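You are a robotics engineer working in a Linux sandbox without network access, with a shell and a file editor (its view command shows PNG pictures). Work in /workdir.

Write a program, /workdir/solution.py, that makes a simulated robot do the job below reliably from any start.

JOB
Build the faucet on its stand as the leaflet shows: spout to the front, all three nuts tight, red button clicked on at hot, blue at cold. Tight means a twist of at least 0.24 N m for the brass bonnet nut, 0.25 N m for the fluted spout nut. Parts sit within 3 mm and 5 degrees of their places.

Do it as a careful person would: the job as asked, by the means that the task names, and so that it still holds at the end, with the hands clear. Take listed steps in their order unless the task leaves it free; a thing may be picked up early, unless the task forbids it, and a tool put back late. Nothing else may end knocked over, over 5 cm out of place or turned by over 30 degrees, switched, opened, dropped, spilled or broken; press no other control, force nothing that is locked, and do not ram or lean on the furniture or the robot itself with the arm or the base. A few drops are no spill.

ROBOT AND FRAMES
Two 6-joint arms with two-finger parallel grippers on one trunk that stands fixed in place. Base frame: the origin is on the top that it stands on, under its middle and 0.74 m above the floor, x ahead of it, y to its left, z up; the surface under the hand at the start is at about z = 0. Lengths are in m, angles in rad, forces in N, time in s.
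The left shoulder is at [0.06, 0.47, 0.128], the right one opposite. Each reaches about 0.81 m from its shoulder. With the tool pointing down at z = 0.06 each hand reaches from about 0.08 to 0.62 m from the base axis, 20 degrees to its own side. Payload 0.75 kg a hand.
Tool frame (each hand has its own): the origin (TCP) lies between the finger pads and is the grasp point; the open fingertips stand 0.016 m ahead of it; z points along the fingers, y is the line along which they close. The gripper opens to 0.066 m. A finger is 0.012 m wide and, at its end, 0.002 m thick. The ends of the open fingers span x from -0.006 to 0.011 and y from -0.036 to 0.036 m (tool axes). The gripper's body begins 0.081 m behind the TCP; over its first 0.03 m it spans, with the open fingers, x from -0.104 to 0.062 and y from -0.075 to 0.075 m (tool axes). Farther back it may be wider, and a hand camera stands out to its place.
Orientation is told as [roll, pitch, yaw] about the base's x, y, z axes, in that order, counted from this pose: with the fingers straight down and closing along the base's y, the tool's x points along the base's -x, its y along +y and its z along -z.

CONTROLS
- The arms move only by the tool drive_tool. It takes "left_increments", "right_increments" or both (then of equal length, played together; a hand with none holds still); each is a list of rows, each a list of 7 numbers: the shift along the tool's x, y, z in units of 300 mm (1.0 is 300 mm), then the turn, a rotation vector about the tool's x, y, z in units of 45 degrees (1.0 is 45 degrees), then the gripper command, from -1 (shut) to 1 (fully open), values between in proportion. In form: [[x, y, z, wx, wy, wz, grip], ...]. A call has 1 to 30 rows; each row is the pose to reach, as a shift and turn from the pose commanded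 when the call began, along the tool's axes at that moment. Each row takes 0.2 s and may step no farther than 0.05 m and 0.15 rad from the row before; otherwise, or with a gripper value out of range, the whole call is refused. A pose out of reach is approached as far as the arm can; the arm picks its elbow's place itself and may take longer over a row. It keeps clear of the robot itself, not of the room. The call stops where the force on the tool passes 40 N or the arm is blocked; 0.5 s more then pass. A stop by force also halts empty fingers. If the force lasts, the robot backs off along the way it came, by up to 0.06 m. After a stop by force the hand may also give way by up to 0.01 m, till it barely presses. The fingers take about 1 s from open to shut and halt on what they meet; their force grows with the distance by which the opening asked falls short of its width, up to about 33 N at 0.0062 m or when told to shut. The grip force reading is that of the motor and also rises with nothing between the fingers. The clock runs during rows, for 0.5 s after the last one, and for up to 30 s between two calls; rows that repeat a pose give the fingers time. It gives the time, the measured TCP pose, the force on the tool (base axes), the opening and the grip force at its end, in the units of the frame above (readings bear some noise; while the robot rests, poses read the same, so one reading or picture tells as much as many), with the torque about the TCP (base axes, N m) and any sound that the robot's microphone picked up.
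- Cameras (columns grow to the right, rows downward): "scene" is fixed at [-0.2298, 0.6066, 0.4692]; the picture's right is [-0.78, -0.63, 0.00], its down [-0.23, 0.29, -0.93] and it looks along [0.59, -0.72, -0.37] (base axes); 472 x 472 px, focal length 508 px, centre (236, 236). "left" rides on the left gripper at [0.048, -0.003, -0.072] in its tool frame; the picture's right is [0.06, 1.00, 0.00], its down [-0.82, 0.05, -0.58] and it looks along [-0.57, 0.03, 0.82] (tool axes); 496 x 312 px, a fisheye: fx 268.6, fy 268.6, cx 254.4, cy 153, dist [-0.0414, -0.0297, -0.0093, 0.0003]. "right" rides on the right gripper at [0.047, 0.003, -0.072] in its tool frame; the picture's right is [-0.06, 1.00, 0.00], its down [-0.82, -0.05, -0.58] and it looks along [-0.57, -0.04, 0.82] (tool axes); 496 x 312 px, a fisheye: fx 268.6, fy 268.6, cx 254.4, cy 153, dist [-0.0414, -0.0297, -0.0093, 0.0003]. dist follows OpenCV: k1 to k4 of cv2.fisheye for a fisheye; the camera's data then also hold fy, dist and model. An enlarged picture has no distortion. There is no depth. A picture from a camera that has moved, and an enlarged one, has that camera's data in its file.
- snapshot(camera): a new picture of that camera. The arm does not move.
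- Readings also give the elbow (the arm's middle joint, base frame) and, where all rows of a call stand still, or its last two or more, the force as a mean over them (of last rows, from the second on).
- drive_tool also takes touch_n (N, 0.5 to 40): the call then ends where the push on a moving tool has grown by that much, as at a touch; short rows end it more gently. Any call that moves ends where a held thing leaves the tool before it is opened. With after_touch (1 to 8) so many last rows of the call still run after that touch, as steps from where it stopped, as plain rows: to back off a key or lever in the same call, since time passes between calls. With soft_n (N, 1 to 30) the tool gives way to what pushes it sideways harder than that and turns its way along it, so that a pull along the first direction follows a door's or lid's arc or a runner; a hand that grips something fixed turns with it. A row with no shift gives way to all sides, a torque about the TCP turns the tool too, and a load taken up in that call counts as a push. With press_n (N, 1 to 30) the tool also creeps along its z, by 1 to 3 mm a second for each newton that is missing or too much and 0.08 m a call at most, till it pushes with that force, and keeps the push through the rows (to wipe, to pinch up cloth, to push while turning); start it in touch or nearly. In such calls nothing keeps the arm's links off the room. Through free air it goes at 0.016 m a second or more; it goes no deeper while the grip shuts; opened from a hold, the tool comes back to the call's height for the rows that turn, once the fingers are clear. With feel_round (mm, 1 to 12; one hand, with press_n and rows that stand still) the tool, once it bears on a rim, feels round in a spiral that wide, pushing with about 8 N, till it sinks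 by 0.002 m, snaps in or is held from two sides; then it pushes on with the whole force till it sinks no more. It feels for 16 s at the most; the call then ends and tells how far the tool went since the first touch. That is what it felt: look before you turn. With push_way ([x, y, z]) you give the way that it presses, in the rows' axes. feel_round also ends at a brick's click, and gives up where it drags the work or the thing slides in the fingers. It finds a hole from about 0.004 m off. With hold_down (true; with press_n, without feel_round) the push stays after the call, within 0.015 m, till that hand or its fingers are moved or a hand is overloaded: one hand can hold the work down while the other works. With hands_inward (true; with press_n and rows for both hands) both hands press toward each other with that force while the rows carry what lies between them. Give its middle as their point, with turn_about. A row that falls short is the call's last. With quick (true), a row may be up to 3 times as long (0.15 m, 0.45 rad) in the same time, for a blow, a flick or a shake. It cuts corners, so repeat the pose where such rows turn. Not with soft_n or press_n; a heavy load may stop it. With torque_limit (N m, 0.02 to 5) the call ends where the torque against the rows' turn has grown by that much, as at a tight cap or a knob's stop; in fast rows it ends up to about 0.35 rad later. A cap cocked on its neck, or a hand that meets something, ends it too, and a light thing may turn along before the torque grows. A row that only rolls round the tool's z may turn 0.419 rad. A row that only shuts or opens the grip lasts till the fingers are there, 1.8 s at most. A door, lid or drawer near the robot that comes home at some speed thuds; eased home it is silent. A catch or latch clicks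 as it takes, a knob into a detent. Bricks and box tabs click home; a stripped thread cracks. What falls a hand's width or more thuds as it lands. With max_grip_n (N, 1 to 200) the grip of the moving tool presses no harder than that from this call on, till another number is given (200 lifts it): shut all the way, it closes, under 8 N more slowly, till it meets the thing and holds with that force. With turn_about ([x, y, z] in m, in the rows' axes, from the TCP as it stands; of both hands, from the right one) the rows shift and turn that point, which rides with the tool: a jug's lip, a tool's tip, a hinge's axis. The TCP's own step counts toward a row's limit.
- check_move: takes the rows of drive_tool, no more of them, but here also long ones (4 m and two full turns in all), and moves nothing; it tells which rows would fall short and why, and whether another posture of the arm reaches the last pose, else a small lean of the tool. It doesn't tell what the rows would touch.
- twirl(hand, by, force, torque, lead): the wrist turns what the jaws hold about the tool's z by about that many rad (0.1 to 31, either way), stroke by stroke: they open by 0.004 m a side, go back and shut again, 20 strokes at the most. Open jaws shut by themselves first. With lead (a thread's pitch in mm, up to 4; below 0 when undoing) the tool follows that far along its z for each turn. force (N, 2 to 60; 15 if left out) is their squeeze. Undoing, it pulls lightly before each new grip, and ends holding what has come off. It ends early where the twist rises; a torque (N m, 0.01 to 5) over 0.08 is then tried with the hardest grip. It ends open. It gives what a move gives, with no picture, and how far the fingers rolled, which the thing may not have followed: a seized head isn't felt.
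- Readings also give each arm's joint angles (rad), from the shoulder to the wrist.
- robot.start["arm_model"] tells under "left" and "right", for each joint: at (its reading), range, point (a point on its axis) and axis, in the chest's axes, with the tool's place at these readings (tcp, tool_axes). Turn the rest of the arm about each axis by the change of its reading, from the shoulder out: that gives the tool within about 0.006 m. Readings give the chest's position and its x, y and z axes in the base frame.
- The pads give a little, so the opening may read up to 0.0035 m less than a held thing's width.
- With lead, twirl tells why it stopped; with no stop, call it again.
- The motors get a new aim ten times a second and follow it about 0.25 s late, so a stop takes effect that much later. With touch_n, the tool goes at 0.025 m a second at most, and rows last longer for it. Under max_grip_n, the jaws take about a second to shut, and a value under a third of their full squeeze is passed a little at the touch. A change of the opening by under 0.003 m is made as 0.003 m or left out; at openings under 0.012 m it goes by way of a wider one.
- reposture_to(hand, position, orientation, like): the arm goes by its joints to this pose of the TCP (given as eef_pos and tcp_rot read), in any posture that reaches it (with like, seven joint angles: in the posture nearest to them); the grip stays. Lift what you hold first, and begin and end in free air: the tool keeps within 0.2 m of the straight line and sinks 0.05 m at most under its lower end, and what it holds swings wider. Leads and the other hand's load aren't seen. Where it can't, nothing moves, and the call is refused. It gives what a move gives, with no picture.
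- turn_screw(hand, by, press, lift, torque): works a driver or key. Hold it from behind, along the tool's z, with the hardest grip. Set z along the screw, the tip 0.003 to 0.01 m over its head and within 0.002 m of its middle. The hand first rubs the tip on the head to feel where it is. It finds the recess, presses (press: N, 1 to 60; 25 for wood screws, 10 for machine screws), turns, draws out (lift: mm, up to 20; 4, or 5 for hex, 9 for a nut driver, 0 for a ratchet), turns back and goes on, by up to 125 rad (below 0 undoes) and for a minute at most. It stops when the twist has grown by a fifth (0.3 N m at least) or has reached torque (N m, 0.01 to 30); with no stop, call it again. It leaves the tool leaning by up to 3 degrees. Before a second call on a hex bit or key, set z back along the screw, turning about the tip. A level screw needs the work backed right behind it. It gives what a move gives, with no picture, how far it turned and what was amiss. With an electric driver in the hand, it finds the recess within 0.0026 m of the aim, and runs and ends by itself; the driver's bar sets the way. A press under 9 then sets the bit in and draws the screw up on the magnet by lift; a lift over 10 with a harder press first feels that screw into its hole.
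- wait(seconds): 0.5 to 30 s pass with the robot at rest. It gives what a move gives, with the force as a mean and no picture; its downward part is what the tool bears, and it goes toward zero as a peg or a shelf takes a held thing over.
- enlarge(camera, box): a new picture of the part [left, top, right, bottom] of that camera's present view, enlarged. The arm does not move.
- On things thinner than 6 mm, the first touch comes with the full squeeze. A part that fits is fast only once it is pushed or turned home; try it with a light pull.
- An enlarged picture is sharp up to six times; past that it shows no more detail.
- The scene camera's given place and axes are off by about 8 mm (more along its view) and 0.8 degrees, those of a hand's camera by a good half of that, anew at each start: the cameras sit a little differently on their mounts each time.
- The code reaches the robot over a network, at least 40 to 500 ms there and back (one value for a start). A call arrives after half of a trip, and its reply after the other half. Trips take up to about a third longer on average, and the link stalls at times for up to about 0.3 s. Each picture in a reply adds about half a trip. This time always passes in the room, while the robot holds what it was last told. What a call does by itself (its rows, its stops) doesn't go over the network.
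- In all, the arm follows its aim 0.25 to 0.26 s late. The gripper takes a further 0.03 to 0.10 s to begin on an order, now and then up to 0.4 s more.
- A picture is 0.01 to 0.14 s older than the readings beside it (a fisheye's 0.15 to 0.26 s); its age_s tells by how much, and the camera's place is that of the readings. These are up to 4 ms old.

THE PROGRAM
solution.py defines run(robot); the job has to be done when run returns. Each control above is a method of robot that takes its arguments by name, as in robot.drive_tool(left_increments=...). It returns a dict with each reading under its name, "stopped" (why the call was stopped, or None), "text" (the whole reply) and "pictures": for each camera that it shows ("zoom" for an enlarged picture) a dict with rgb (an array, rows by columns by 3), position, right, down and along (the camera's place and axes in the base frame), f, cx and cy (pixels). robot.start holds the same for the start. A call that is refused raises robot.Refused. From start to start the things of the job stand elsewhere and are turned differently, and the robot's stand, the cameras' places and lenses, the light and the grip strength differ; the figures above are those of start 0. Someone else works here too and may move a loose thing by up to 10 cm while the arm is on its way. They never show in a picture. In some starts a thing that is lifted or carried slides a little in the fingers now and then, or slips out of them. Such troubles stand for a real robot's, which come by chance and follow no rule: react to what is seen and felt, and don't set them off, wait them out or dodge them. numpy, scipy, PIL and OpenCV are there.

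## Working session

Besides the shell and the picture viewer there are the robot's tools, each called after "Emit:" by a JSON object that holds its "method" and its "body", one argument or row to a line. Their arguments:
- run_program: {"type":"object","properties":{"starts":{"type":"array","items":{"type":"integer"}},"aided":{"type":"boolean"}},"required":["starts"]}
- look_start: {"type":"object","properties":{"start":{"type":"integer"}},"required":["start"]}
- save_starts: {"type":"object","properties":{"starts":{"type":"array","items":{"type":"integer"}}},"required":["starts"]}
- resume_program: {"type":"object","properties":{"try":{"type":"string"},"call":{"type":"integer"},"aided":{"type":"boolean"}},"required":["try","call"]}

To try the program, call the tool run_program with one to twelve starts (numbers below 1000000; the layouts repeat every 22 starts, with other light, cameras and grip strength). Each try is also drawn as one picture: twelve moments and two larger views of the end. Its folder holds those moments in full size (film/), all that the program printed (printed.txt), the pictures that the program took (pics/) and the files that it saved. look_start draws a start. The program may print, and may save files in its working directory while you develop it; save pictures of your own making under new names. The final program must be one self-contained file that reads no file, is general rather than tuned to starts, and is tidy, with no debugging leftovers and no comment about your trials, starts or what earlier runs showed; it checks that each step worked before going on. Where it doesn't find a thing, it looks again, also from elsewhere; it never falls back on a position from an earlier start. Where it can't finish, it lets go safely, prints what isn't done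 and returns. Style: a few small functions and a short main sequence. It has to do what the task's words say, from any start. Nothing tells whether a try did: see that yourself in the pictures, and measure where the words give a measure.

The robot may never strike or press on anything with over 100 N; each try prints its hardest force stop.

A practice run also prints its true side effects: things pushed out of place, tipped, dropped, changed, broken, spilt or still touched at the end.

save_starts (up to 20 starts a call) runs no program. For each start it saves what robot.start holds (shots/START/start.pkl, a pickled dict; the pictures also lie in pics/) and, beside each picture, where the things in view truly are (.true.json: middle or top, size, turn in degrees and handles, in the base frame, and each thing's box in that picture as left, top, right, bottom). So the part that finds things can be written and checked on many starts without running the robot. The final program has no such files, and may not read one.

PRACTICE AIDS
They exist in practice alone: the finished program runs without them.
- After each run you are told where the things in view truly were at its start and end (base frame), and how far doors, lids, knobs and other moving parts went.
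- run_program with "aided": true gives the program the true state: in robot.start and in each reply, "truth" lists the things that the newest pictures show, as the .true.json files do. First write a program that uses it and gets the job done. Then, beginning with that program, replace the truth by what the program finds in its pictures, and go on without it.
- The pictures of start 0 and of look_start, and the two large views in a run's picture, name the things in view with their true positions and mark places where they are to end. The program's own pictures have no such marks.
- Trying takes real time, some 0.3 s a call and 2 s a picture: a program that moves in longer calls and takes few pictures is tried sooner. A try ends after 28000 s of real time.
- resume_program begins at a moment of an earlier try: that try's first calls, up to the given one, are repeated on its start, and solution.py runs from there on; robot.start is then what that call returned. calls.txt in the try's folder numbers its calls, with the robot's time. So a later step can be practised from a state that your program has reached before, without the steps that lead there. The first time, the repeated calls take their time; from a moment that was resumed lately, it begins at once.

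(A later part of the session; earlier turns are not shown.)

View /workdir/v/a.png

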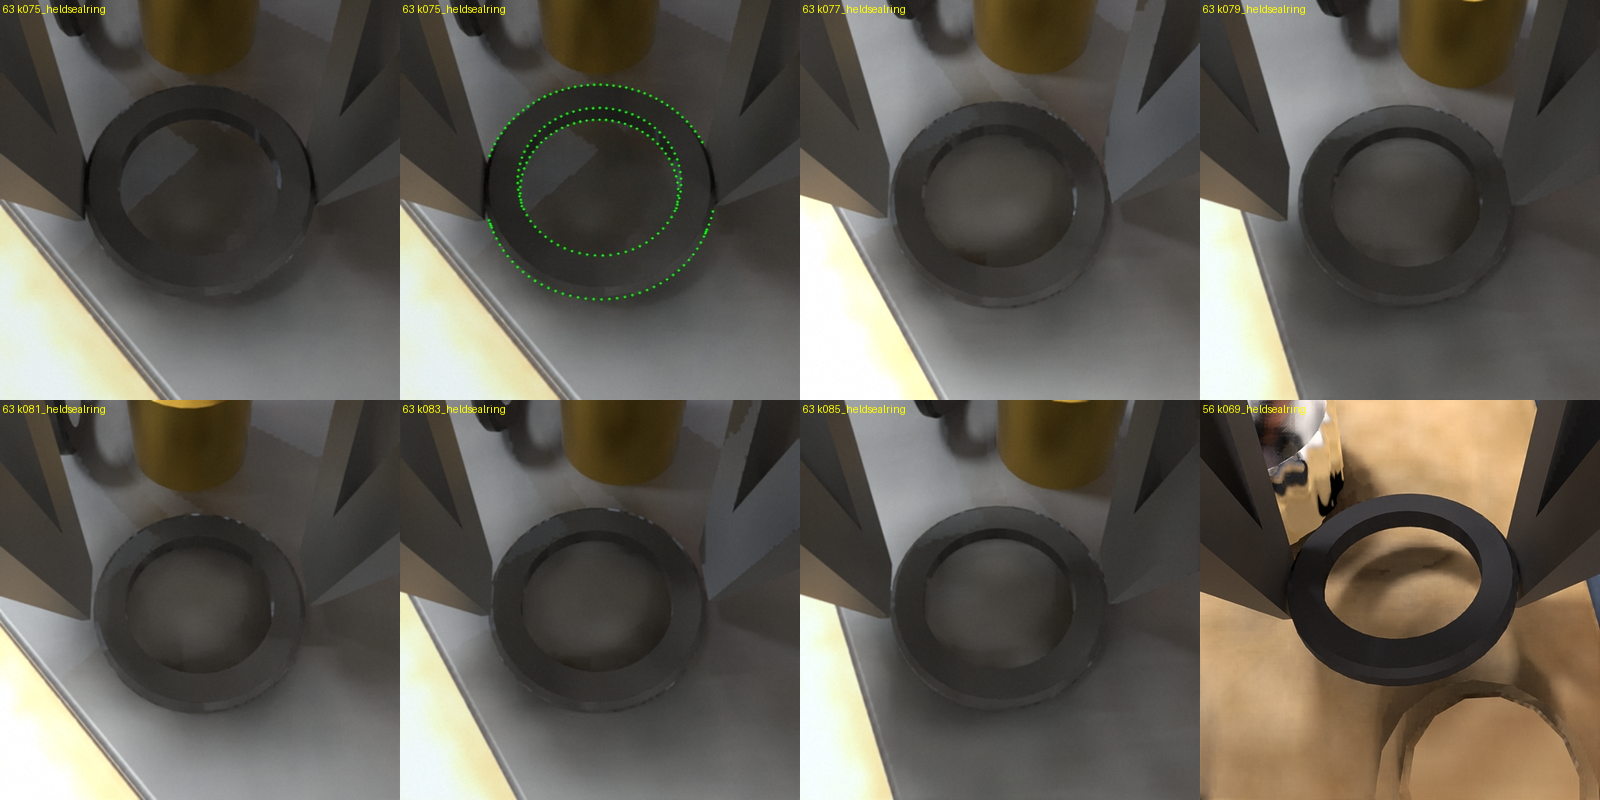

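```bash
cd /workdir && wc -l src/* && cat src/a_geometry.py src/b_shapes.py
```

```text
  287 src/a_geometry.py
  152 src/b_shapes.py
  337 src/c_hand.py
  100 src/d_parts.py
  154 src/e_scene.py
  213 src/f_bench.py
  284 src/g_skills.py
  179 src/h_steps.py
 1706 total
"""Builds the faucet on its stand with two arms, guided by the hand cameras and by touch."""
from contextlib import suppress
from dataclasses import dataclass, replace
from functools import lru_cache

import cv2
import numpy as np
from scipy.ndimage import gaussian_filter1d
from scipy.optimize import linprog
from scipy.spatial.transform import Rotation

cv2.setNumThreads(1)
MM, DEGREE = 0.001, np.pi / 180
BACK, LEFT, UP = np.eye(3)


class Trouble(Exception):
    """A step did not work out."""


# ---------------------------------------------------------------- poses

def turn(vector):
    return cv2.Rodrigues(np.asarray(vector, float))[0]


def pose(position=(0, 0, 0), rotation=np.eye(3)):
    matrix = np.eye(4)
    matrix[:3, :3], matrix[:3, 3] = rotation, position
    return matrix


def nudged(matrix, step):
    """The pose shifted by step[:3] and turned by step[3:] about its own origin."""
    return pose(matrix[:3, 3] + step[:3], turn(step[3:]) @ matrix[:3, :3])


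def gap(a, b):
    """The step that nudges pose a into pose b."""
    return np.r_[b[:3, 3] - a[:3, 3], Rotation.from_matrix(b[:3, :3] @ a[:3, :3].T).as_rotvec()]


def raised(matrix, height):
    return pose(matrix[:3, 3] + height * UP, matrix[:3, :3])


def placed(matrix, points):
    return points @ matrix[:3, :3].T + matrix[:3, 3]


def pointing(yaw, lean=0.0):
    """Tool axes with the camera facing along yaw and the fingers leaning out that way."""
    return turn(yaw * UP) @ turn([0, -lean, 0]) @ np.diag([-1.0, 1.0, -1.0])


def upright(x, y, z, yaw=0.0):
    return pose((x, y, z), turn(yaw * UP))


def bearing(vector):
    return np.arctan2(vector[1], vector[0])


def wrapped(angle, period=2 * np.pi):
    return (angle + period / 2) % period - period / 2


def tilt(matrix):
    """The angle between a pose's z axis and the vertical."""
    return np.arccos(np.clip(matrix[2, 2], -1, 1))


def lattice(reach, step, *axes):
    """Shifts along the axes, up to reach either way."""
    ticks = np.arange(-round(reach / step), round(reach / step) + 1) * step
    return np.stack(np.meshgrid(*[ticks] * len(axes)), -1).reshape(-1, len(axes)) @ np.array(axes, float)


def invert(matrix):
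    return pose(-matrix[:3, 3] @ matrix[:3, :3], matrix[:3, :3].T)


def spread(*deviations):
    """A covariance from standard deviations."""
    return np.diag(np.hstack(deviations) ** 2.0)


def unit(vectors):
    return vectors / (np.linalg.norm(vectors, axis=-1, keepdims=True) + 1e-12)


def slopes(function, size, step=1e-5):
    """Value and Jacobian of a vector function at zero."""
    value = function(np.zeros(size))
    return value, np.stack([(function(e * step) - value) / step for e in np.eye(size)], -1)


# ---------------------------------------------------------------- pictures

def camera_pose(picture):
    axes = np.array([picture['right'], picture['down'], picture['along']]).T
    return pose(picture['position'], Rotation.from_matrix(axes).as_matrix())


class View:
    """An undistorted picture with its camera's pose in the kit's frame."""

    def __init__(self, picture, camera, fingers=()):
        self.rgb = picture['rgb'].astype(np.float32)
        self.f, self.centre = picture['f'], np.array([picture['cx'], picture['cy']]) - 0.5
        self.camera, self.grains = camera, {}
        self.clear = np.zeros(self.rgb.shape[:2], np.uint8)
        self.clear[3:-3, 3:-3] = 1
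        for corners in fingers:
            hull = cv2.convexHull(self.pixels(corners, np.eye(4)).round().astype(np.int32))
            cv2.fillConvexPoly(self.clear, hull, 0)

    @property
    def eye(self):
        return self.camera[:3, 3]

    def pixels(self, points, camera=None):
        camera = self.camera if camera is None else camera
        local = (points - camera[:3, 3]) @ camera[:3, :3]
        return np.clip(self.centre + self.f * local[..., :2] / np.maximum(local[..., 2:], 1e-4), -2e4, 2e4)

    def colours(self, pixels):
        return cv2.remap(self.rgb, pixels.astype(np.float32), None, cv2.INTER_LINEAR, borderMode=cv2.BORDER_REPLICATE)

    def shows(self, pixels):
        x, y = np.clip(pixels.round().astype(int), 0, np.array(self.clear.shape[::-1]) - 1).T
        return self.clear[y, x].T > 0

    def trace(self, points, along, camera=None):
        """An outline's pixels and its normals there."""
        at = self.pixels(points, camera)
        run = unit(self.pixels(points + 1e-5 * along, camera) - at)
        return at, run[..., ::-1] * [-1, 1]

    def grain(self, blur):
        """How clearly an edge runs through each pixel, as a vector at twice its normal's angle."""
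        if blur not in self.grains:
            smooth = cv2.GaussianBlur(self.rgb, None, 0.7)
            dx, dy = (cv2.Sobel(smooth, -1, *order, scale=1 / 8) for order in ((1, 0), (0, 1)))
            grain = np.dstack([(dx * dx - dy * dy).sum(2), 2 * (dx * dy).sum(2)]) * self.clear[..., None]
            grain /= (dx * dx + dy * dy).sum(2, keepdims=True) + 40
            self.grains[blur] = np.dstack([cv2.GaussianBlur(grain, None, blur), self.clear])
        return self.grains[blur]

    def agreement(self, points, along, shifts, slack):
        """For each shift of an outline: how much of it runs along edges (within about slack), and how much is in view."""
        middle, axes = shifts.mean(0), self.camera[:3, :3]
        _, normal = self.trace(points + middle, along)
        a, b = (shifts @ axes).astype(np.float32), ((points - self.eye) @ axes).astype(np.float32)
        scale = np.float32(self.f) / np.maximum(a[:, 2:] + b[:, 2], np.float32(MM))
        x, y = ((a[:, k:k + 1] + b[:, k]) * scale + np.float32(self.centre[k]) for k in (0, 1))
        blur = max(0.6, round(2 * slack * float(np.median(scale[0]))) / 2)
        weights = np.zeros((len(points), 3, 2), np.float32)
        weights[:, 0, 0], weights[:, 1, 0], weights[:, 2, 1] = normal[:, 0] ** 2 - normal[:, 1] ** 2, 2 * normal.prod(1), 1
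        grain = cv2.remap(self.grain(blur), x, y, cv2.INTER_LINEAR)
        return (grain.reshape(len(shifts), -1) @ weights.reshape(-1, 2)).T / len(points)

    def edges(self, at, normal, tint, reach):
        """How far along each normal the strongest edge lies, and its strength.

        An outline runs anticlockwise round what it bounds; tint weighs the colours so that this is
        the brighter side, or is zero where any change of colour will do.
        """
        offsets = np.arange(-np.ceil(reach.max()) - 2, np.ceil(reach.max()) + 2.1, 0.5)
        across = at[:, None] + offsets[:, None] * normal[:, None]
        change = -2 * gaussian_filter1d(self.colours(across), 1.6, axis=1, order=1)
        score = np.where(tint.any(1)[:, None], (change * tint[:, None]).sum(2), np.linalg.norm(change, axis=2))
        peaks = (score >= np.roll(score, 1, 1)) & (score > np.roll(score, -1, 1)) & (abs(offsets) <= reach[:, None])
        merit = np.where(peaks & self.shows(across), score * np.exp(-(offsets / reach[:, None]) ** 2), 0)
        best, rows = np.clip(merit.argmax(1), 1, len(offsets) - 2), np.arange(len(at))
        before, peak, after = (score[rows, best + k] for k in (-1, 0, 1))
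        offset = offsets[best] + np.clip(0.25 * (before - after) / np.minimum(before - 2 * peak + after, -1e-6), -0.5, 0.5)
        return offset, np.where(merit[rows, best] > 0, peak, 0)


def fit(view, outline, camera_at, doubt, farthest=45, bent=lambda points, step: points):
    """Lays an outline onto the view's edges.

    camera_at(step) is the camera's pose in the outline's frame, bent(points, step) tells where the outline's points then lie,
    and doubt is the covariance of step.
    Gives the step, the information that the edges hold about it, and the share of them that fit.
    """
    prior, step = np.linalg.inv(doubt), np.zeros(len(doubt))
    for narrowing in (1, 1, 0.6, 0.35, 0.2, 0.1, 0.05, 0):
        camera = camera_at(step)
        lines = outline(camera[:3, 3])
        seen = view.shows(view.pixels(lines[0], camera))
        if seen.sum() < 15:
            return 0 * step, 0 * doubt, 0.0
        points, along, tint = (column[seen] for column in lines)
        at, normal = view.trace(bent(points, step), along, camera)
        _, jacobian = slopes(lambda more: (view.pixels(bent(points, step + more), camera_at(step + more)) * normal).sum(1), len(step))
        reach = 2 + np.minimum(3 * np.sqrt(((jacobian @ doubt) * jacobian).sum(1)), farthest) * narrowing
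        offset, strength = view.edges(at, normal, tint, reach)
        more = 0 * step
        for _ in range(8):
            trust = 3 * (strength > 7) / (1 + (3 * (jacobian @ more - offset) / reach) ** 2) ** 2
            information = (jacobian.T * trust) @ jacobian
            more = np.linalg.solve(information + prior, (jacobian.T * trust) @ offset - prior @ step)
        step = step + more
    return step, information, np.mean((strength > 7) & (abs(offset) < 0.8))


def segments(corners, spacing):
    """Points and direction along each stretch of a broken line."""
    for a, b in zip(corners, corners[1:]):
        count = int(np.linalg.norm(b - a) / spacing) + 1
        yield a + (np.arange(count)[:, None] + 0.5) / count * (b - a), unit(b - a)


def joined(lines):
    """Points, directions and tints of several lines as one outline."""
    return [np.vstack([np.broadcast_to(line[k], line[0].shape) for line in lines]).astype(float) for k in range(3)]


# ---------------------------------------------------------------- the board and the stand
# The kit's frame: origin on the bench under the middle of the stand, x to the back, y toward HOT.
# The stand may slide a little on the board; the frame goes with the stand.

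BOARD_TOP, STAND_TOP = 12 * MM, 42.5 * MM
BOARD = np.array([-87.4, 177.3, -350, 350]) * MM
STAND = np.array([-55.05, 55.05, -150.1, 150.1]) * MM
HOT, MIDDLE, COLD = 101.6 * MM, 0.0, -101.6 * MM
STAND_BEVEL = 2.5 * MM
LABELS = ((np.array([-51.7, -33.3, 76.5, 126.8]) * MM, STAND_TOP, (1, -1, 0)),
          (np.array([-51.7, -33.3, -126.8, -76.5]) * MM, STAND_TOP, (-1, 0, 1)),
          (np.array([-87.3, -63.5, -325.5, -205.2]) * MM, BOARD_TOP, (-0.3, 0.3, 1)))


def sides(rectangle, height):
    """Points, direction and outward normal of each side of a level rectangle."""
    x0, x1, y0, y1 = rectangle
    corners = np.c_[[x0, x1, x1, x0, x0], [y0, y0, y1, y1, y0], [height] * 5]
    return [(points, along, np.cross(along, UP)) for points, along in segments(corners, 4 * MM)]


def kit_outline(eye):
    """The edges of board, stand and labels as seen from the eye: points, directions and tints."""
    lines = []
    for points, along, out in sides(BOARD, BOARD_TOP):
        lines.append((points * [1, 1, (eye - points[0]) @ out < 0], along, (1, 0, -1)))
    for points, along, out in sides(STAND, STAND_TOP):
        beyond, above = (eye - points[0]) @ out, eye[2] - STAND_TOP
        if beyond < 0:
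            lines.append((points + STAND_BEVEL * (unit(out * above - UP * beyond) - out - UP), along, (-1, 0, 1)))
    lines += [(points, along, tint) for rectangle, height, tint in LABELS for points, along, _ in sides(rectangle, height)]
    return joined(lines)


def slid(x, y, yaw):
    return upright(x, y, 0, yaw)


def with_board_slid(points, slide):
    return np.where(points[:, 2:] < 2 * BOARD_TOP, placed(slid(*slide), points), points)


def overhead(view, xs, ys, height):
    """The picture laid out on a level plane, and where it shows that plane."""
    pixels = view.pixels(np.stack(np.broadcast_arrays(xs[:, None], ys[None], height), -1))
    return view.colours(pixels), view.shows(pixels)


def find_kit(view):
    """The kit's rough pose in the frame of the view's camera pose, by the look of the stand; or None."""
    cell = 4 * MM
    xs, ys = np.arange(0, 0.7, cell), np.arange(-0.5, 0.5, cell)
    rgb, shown = overhead(view, xs, ys, STAND_TOP)
    chroma = np.dstack([rgb[..., 0] - rgb[..., 2], rgb[..., 0] - rgb[..., 1]]) / (rgb.sum(2, keepdims=True) + 30)
    chroma = (chroma * shown[..., None]).astype(np.float32)
    grid = np.stack(np.meshgrid(*[np.arange(-45, 46) * cell] * 2, indexing='ij'), -1)
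    best = (0.45, None)
    for yaw in np.radians(np.arange(-180, 180, 4)):
        x, y = (grid @ turn(yaw * UP)[:2, :2]).transpose(2, 0, 1)
        pattern = np.zeros((*x.shape, 2), np.float32)
        for (x0, x1, y0, y1), colour in ((BOARD * 2, (-0.15, -0.08)), (BOARD, (0.2, 0.08)), (STAND, (0, 0)),
                                         (LABELS[0][0], (0.3, 0.3)), (LABELS[1][0], (-0.3, -0.1))):
            pattern[(x0 < x) & (x < x1) & (y0 < y) & (y < y1)] = colour
        _, score, _, (column, row) = cv2.minMaxLoc(cv2.matchTemplate(chroma, pattern, cv2.TM_CCOEFF_NORMED))
        if score > best[0]:
            best = (score, pose((xs[row + 45], ys[column + 45], 0), turn(yaw * UP)))
    return best[1]


# ---------------------------------------------------------------- the parts' shapes

def circle(radius, height, count=6):
    angles = np.arange(count) * 2 * np.pi / count
    return np.c_[radius * np.cos(angles), radius * np.sin(angles), np.full(count, height)]


class Solid:
    """A solid of revolution. Its profile (r, z in mm) runs outward, up, and back in; frame places its axis.

    Smooth corners of the profile show only against the background, plain ones not at all.
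    """

    def __init__(self, *profile, frame=np.eye(4), smooth=(), plain=()):
        self.profile, self.frame, self.smooth, self.plain = np.array(profile) * MM, frame, smooth, plain
        self.normals = unit(np.roll(self.profile, -1, 0) - self.profile)[:, ::-1] * [1, -1]
        self.section = np.zeros((400, 200), np.uint8)
        cv2.fillPoly(self.section, [(np.array(profile) * 4).round().astype(np.int32) + [0, 1]], 1)
        self.section[:, 1:] = cv2.erode(self.section, np.ones((3, 3), np.uint8))[:, 1:]

    def holds(self, points):
        x, y, z = np.moveaxis(placed(invert(self.frame), points) * (4 / MM), -1, 0)
        return self.section[np.clip(z + 1.5, 0, 399).astype(int), np.minimum(np.hypot(x, y) + 0.5, 199).astype(int)] > 0

    def skin(self):
        """Points all over its surface."""
        profile = np.vstack([self.profile, *(points for points, _ in segments(self.profile, 3 * MM))])
        return placed(self.frame, np.vstack([circle(r, z, int(r / (0.4 * MM)) + 1) for r, z in profile]))

    def lines(self, eye, spacing):
        """Its rims and flanks as seen from the eye."""
        eye = placed(invert(self.frame), eye)
        distance, lines = max(np.hypot(*eye[:2]), MM), []
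        for k, (r, z) in enumerate(self.profile):
            if r == 0 or k in self.plain:
                continue
            out = circle(1, 0, int(2 * np.pi * r / spacing))
            before, after = (nr * (out @ eye - r) + nz * (eye[2] - z) > 0 for nr, nz in self.normals[[k - 1, k]])
            out = out[(before != after) | (before & (k not in self.smooth))]
            lines.append((out * r + z * UP, np.cross(UP, out)))
            (nr, nz), (r1, z1) = self.normals[k], self.profile[(k + 1) % len(self.profile)]
            cosine = (r - nz * (eye[2] - z) / nr) / distance if nr > 0.05 else 1
            for angle in (bearing(eye) + sign * np.arccos(cosine) for sign in (1, -1) if abs(cosine) < 1):
                out = np.array([np.cos(angle), np.sin(angle), 0])
                lines += segments([out * r + z * UP, out * r1 + z1 * UP], spacing)
        return [(placed(self.frame, points), along @ self.frame[:3, :3].T, 0) for points, along in lines]


class Shape:
    """Solids, broken lines and unseen bulk (mm), with the origin in the middle of the part's foot."""

    def __init__(self, *solids, wires=(), bulk=()):
        self.solids, self.wires = solids, [np.array(wire) * MM for wire in wires]
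        self.cloud = np.vstack([*(solid.skin() for solid in solids), *self.wires, np.reshape(bulk, (-1, 3)) * MM])
        self.size = np.linalg.norm(self.cloud, axis=1).max()
        self.round = len(solids) == 1 and not wires

    def outline(self, eye, spacing=1.2 * MM):
        lines = [(points, along, 0) for wire in self.wires for points, along in segments(wire, spacing)]
        lines = joined(lines + [line for solid in self.solids for line in solid.lines(eye, spacing)])
        rays = lines[0][:, None] + unit(eye - lines[0])[:, None] * np.geomspace(0.7 * MM, 60 * MM, 24)[:, None]
        hidden = np.any([solid.holds(rays).any(1) for solid in self.solids], 0)
        return [column[~hidden] for column in lines]


def match(view, shape, place, shifts, turns, slack=0.5 * MM):
    """The shape's pose that suits the view best, within the shifts and turns from place, and how clearly it shows there."""
    def clarity(at, shifts):
        points, along, _ = shape.outline(placed(invert(at), view.eye))
        agreeing, seen = view.agreement(placed(at, points), along @ at[:3, :3].T, shifts, slack)
        return agreeing / np.maximum(seen, 0.3)

    scores = np.array([clarity(nudged(place, np.r_[0, 0, 0, vector]), shifts) - 0.05 * np.linalg.norm(vector) for vector in turns])
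    scores -= 0.06 * np.linalg.norm(shifts, axis=1) / abs(shifts).max()
    best_turn, best_shift = np.unravel_index(scores.argmax(), scores.shape)
    place = nudged(place, np.r_[shifts[best_shift], turns[best_turn]])
    pixels = view.f * slack / np.linalg.norm(place[:3, 3] - view.eye)
    doubt = spread([0.01 * MM] * 3, [0.02 if shape.size > 0.1 else 1e-4] * 3)
    doubt[:3, :3] += shifts.T @ shifts / len(shifts)
    doubt[3:, 3:] += turns.T @ turns / len(turns)
    step, _, _ = fit(view, shape.outline, lambda more: invert(nudged(place, more)) @ view.camera, doubt, farthest=2 * pixels + 1)
    place = nudged(place, step)
    return place, clarity(place, np.zeros((1, 3)))[0]


@lru_cache(None)
def rough_outline(shape, direction):
    return shape.outline(0.25 * unit(np.array(direction)), 2.2 * MM)[:2]


def hexagon(flats, height):
    return circle(flats / np.sqrt(3), height)[np.arange(7) % 6]


def arm_of_cross(k):
    frame = pose(11 * MM * UP, turn(k * np.pi / 2 * UP) @ turn([0, np.pi / 2, 0]))
    return Solid((0, 9), (4, 10), (3.5, 19), (6, 25), (6, 28), (3.5, 31), (0, 31), frame=frame, smooth=range(7))


def rod(start, end, radius):
    """A round rod between two points (x, z)."""
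    run = np.subtract(end, start)
    frame = pose(np.insert(start, 1, 0) * MM, turn([0, np.arctan2(*run), 0]))
    return Solid((0, 0), (radius, 0), (radius, np.hypot(*run)), (0, np.hypot(*run)), frame=frame, smooth=[1], plain=[2])


def hole_of_plate(y):
    return Solid((13.7, 11.5), (20, 11.5), (20, 14), (13.7, 14), frame=pose((0, y, 0)), plain=(0, 1, 2))


PLATE = Shape(*map(hole_of_plate, (HOT, MIDDLE, COLD)),
              bulk=[(x, y, z) for x in range(-28, 29, 2) for y in range(-130, 131, 2) for z in (0, 14) if np.hypot(x, max(abs(y) - 102, 0)) <= 28])
SIDE_POST = Shape(Solid((0, 0), (13, 0), (13, 28.5), (12, 31.5), (9.7, 31.5), (9.7, 2), (0, 2), smooth=[2]))
MIDDLE_POST = Shape(Solid((0, 0), (13, 0), (13, 73.7), (12, 76.7), (7.4, 76.7), (7.4, 52), (0, 52), smooth=[2]))
CARTRIDGE = Shape(Solid((0, 0), (9, 0), (9, 23), (12, 23), (12, 27), (4, 27), (4, 67), (3, 70), (0, 70), smooth=[6]))
GASKET = Shape(Solid((4.6, 0), (12.5, 0), (12.5, 2.5), (4.6, 2.5)))
BONNET = Shape(Solid((13, 0), (16, 0), (16, 20), (14.4, 22), (4.7, 22), (4.7, 18.5), (13, 18.5), plain=(0, 1, 2, 3, 6)),
               wires=[hexagon(32, 0), hexagon(32, 20), hexagon(29.2, 22), *zip(hexagon(32, 0)[1:], hexagon(32, 20)[1:])])
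DOME = Shape(Solid((0, 0), (26.3, 0), (26.3, 2), (24.2, 4), (23.8, 24), (22.7, 30), (19.5, 34.2), (15, 36.5), (4.9, 38), (4.9, 30), (0, 30),
                   smooth=(4, 5, 6, 7), plain=[9]))
HANDLE = Shape(Solid((4.3, 0), (10.5, 0), (10.5, 18), (8.8, 20), (4.3, 20)), *map(arm_of_cross, range(4)))
RING = Shape(Solid((13.65, 0), (18.6, 0), (19.4, 0.8), (19.4, 3.2), (18.6, 4), (13.65, 4), smooth=(2, 3), plain=(1, 4)))
DIVERTER = Shape(Solid((0, 0), (6.5, 0), (6.5, 9), (4, 9), (4, 18), (6.5, 18), (6.5, 35), (5.5, 36), (0, 36), smooth=[6]))
CAP = Shape(Solid((0, 0), (19.1, 0), (19.1, 20), (17.9, 23.3), (11, 28), (0, 29), smooth=(2, 4)))
BUTTON = Shape(Solid((0, 0), (10.4, 0), (10.4, 9.2), (9.8, 11.6), (0, 13.8), smooth=[2]))
HUB = Solid((13.7, 0), (20, 0), (20, 40), (18, 42), (13.7, 42), plain=[0])
SPOUT = Shape(HUB, rod((19, 20), (48, 22), 7.8), rod((48, 22), (132, 62), 7.8), rod((132, 62), (150, 61), 7.8), rod((160, 28), (160, 46), 10))

RING_SHIFTS = np.vstack([lattice(7 * MM, MM, BACK, LEFT) + height * MM * UP for height in range(-9, 7, 3)])
RING_TILTS = np.vstack([circle(0, 0, 1), circle(0.22, 0, 8), circle(0.45, 0, 12), circle(0.66, 0, 16)])


def fit_ring(view, place):
    """A ring's pose close to place, and the share of its outline that fits; the fingers may have squeezed it oval."""
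    across = unit(view.camera[:3, 0] @ place[:3, :3] * [1, 1, 0])
    oval = np.diag([1, 1, 0]) - 2 * np.outer(across, across)
    step, _, share = fit(view, RING.outline, lambda more: invert(nudged(place, more[:6])) @ view.camera,
                         spread([1.5 * MM] * 3, 0.08, 0.08, 1e-4, 0.02), 15, lambda points, more: points + more[6] * points @ oval)
    return nudged(place, step[:6]), share


def match_ring(view, place):
    """The same for a ring that may have shifted farther, or hang cocked."""
    best = fit_ring(view, place)
    for vector in RING_TILTS:
        if best[1] < 0.7:
            start = nudged(upright(*place[:3, 3], bearing(place[:, 0])), np.r_[0, 0, 0, vector])
            start, _ = match(view, RING, start, RING_SHIFTS, np.zeros((1, 3)), 0.7 * MM)
            best = max(best, fit_ring(view, start), key=lambda sighting: sighting[1])
    return best
```

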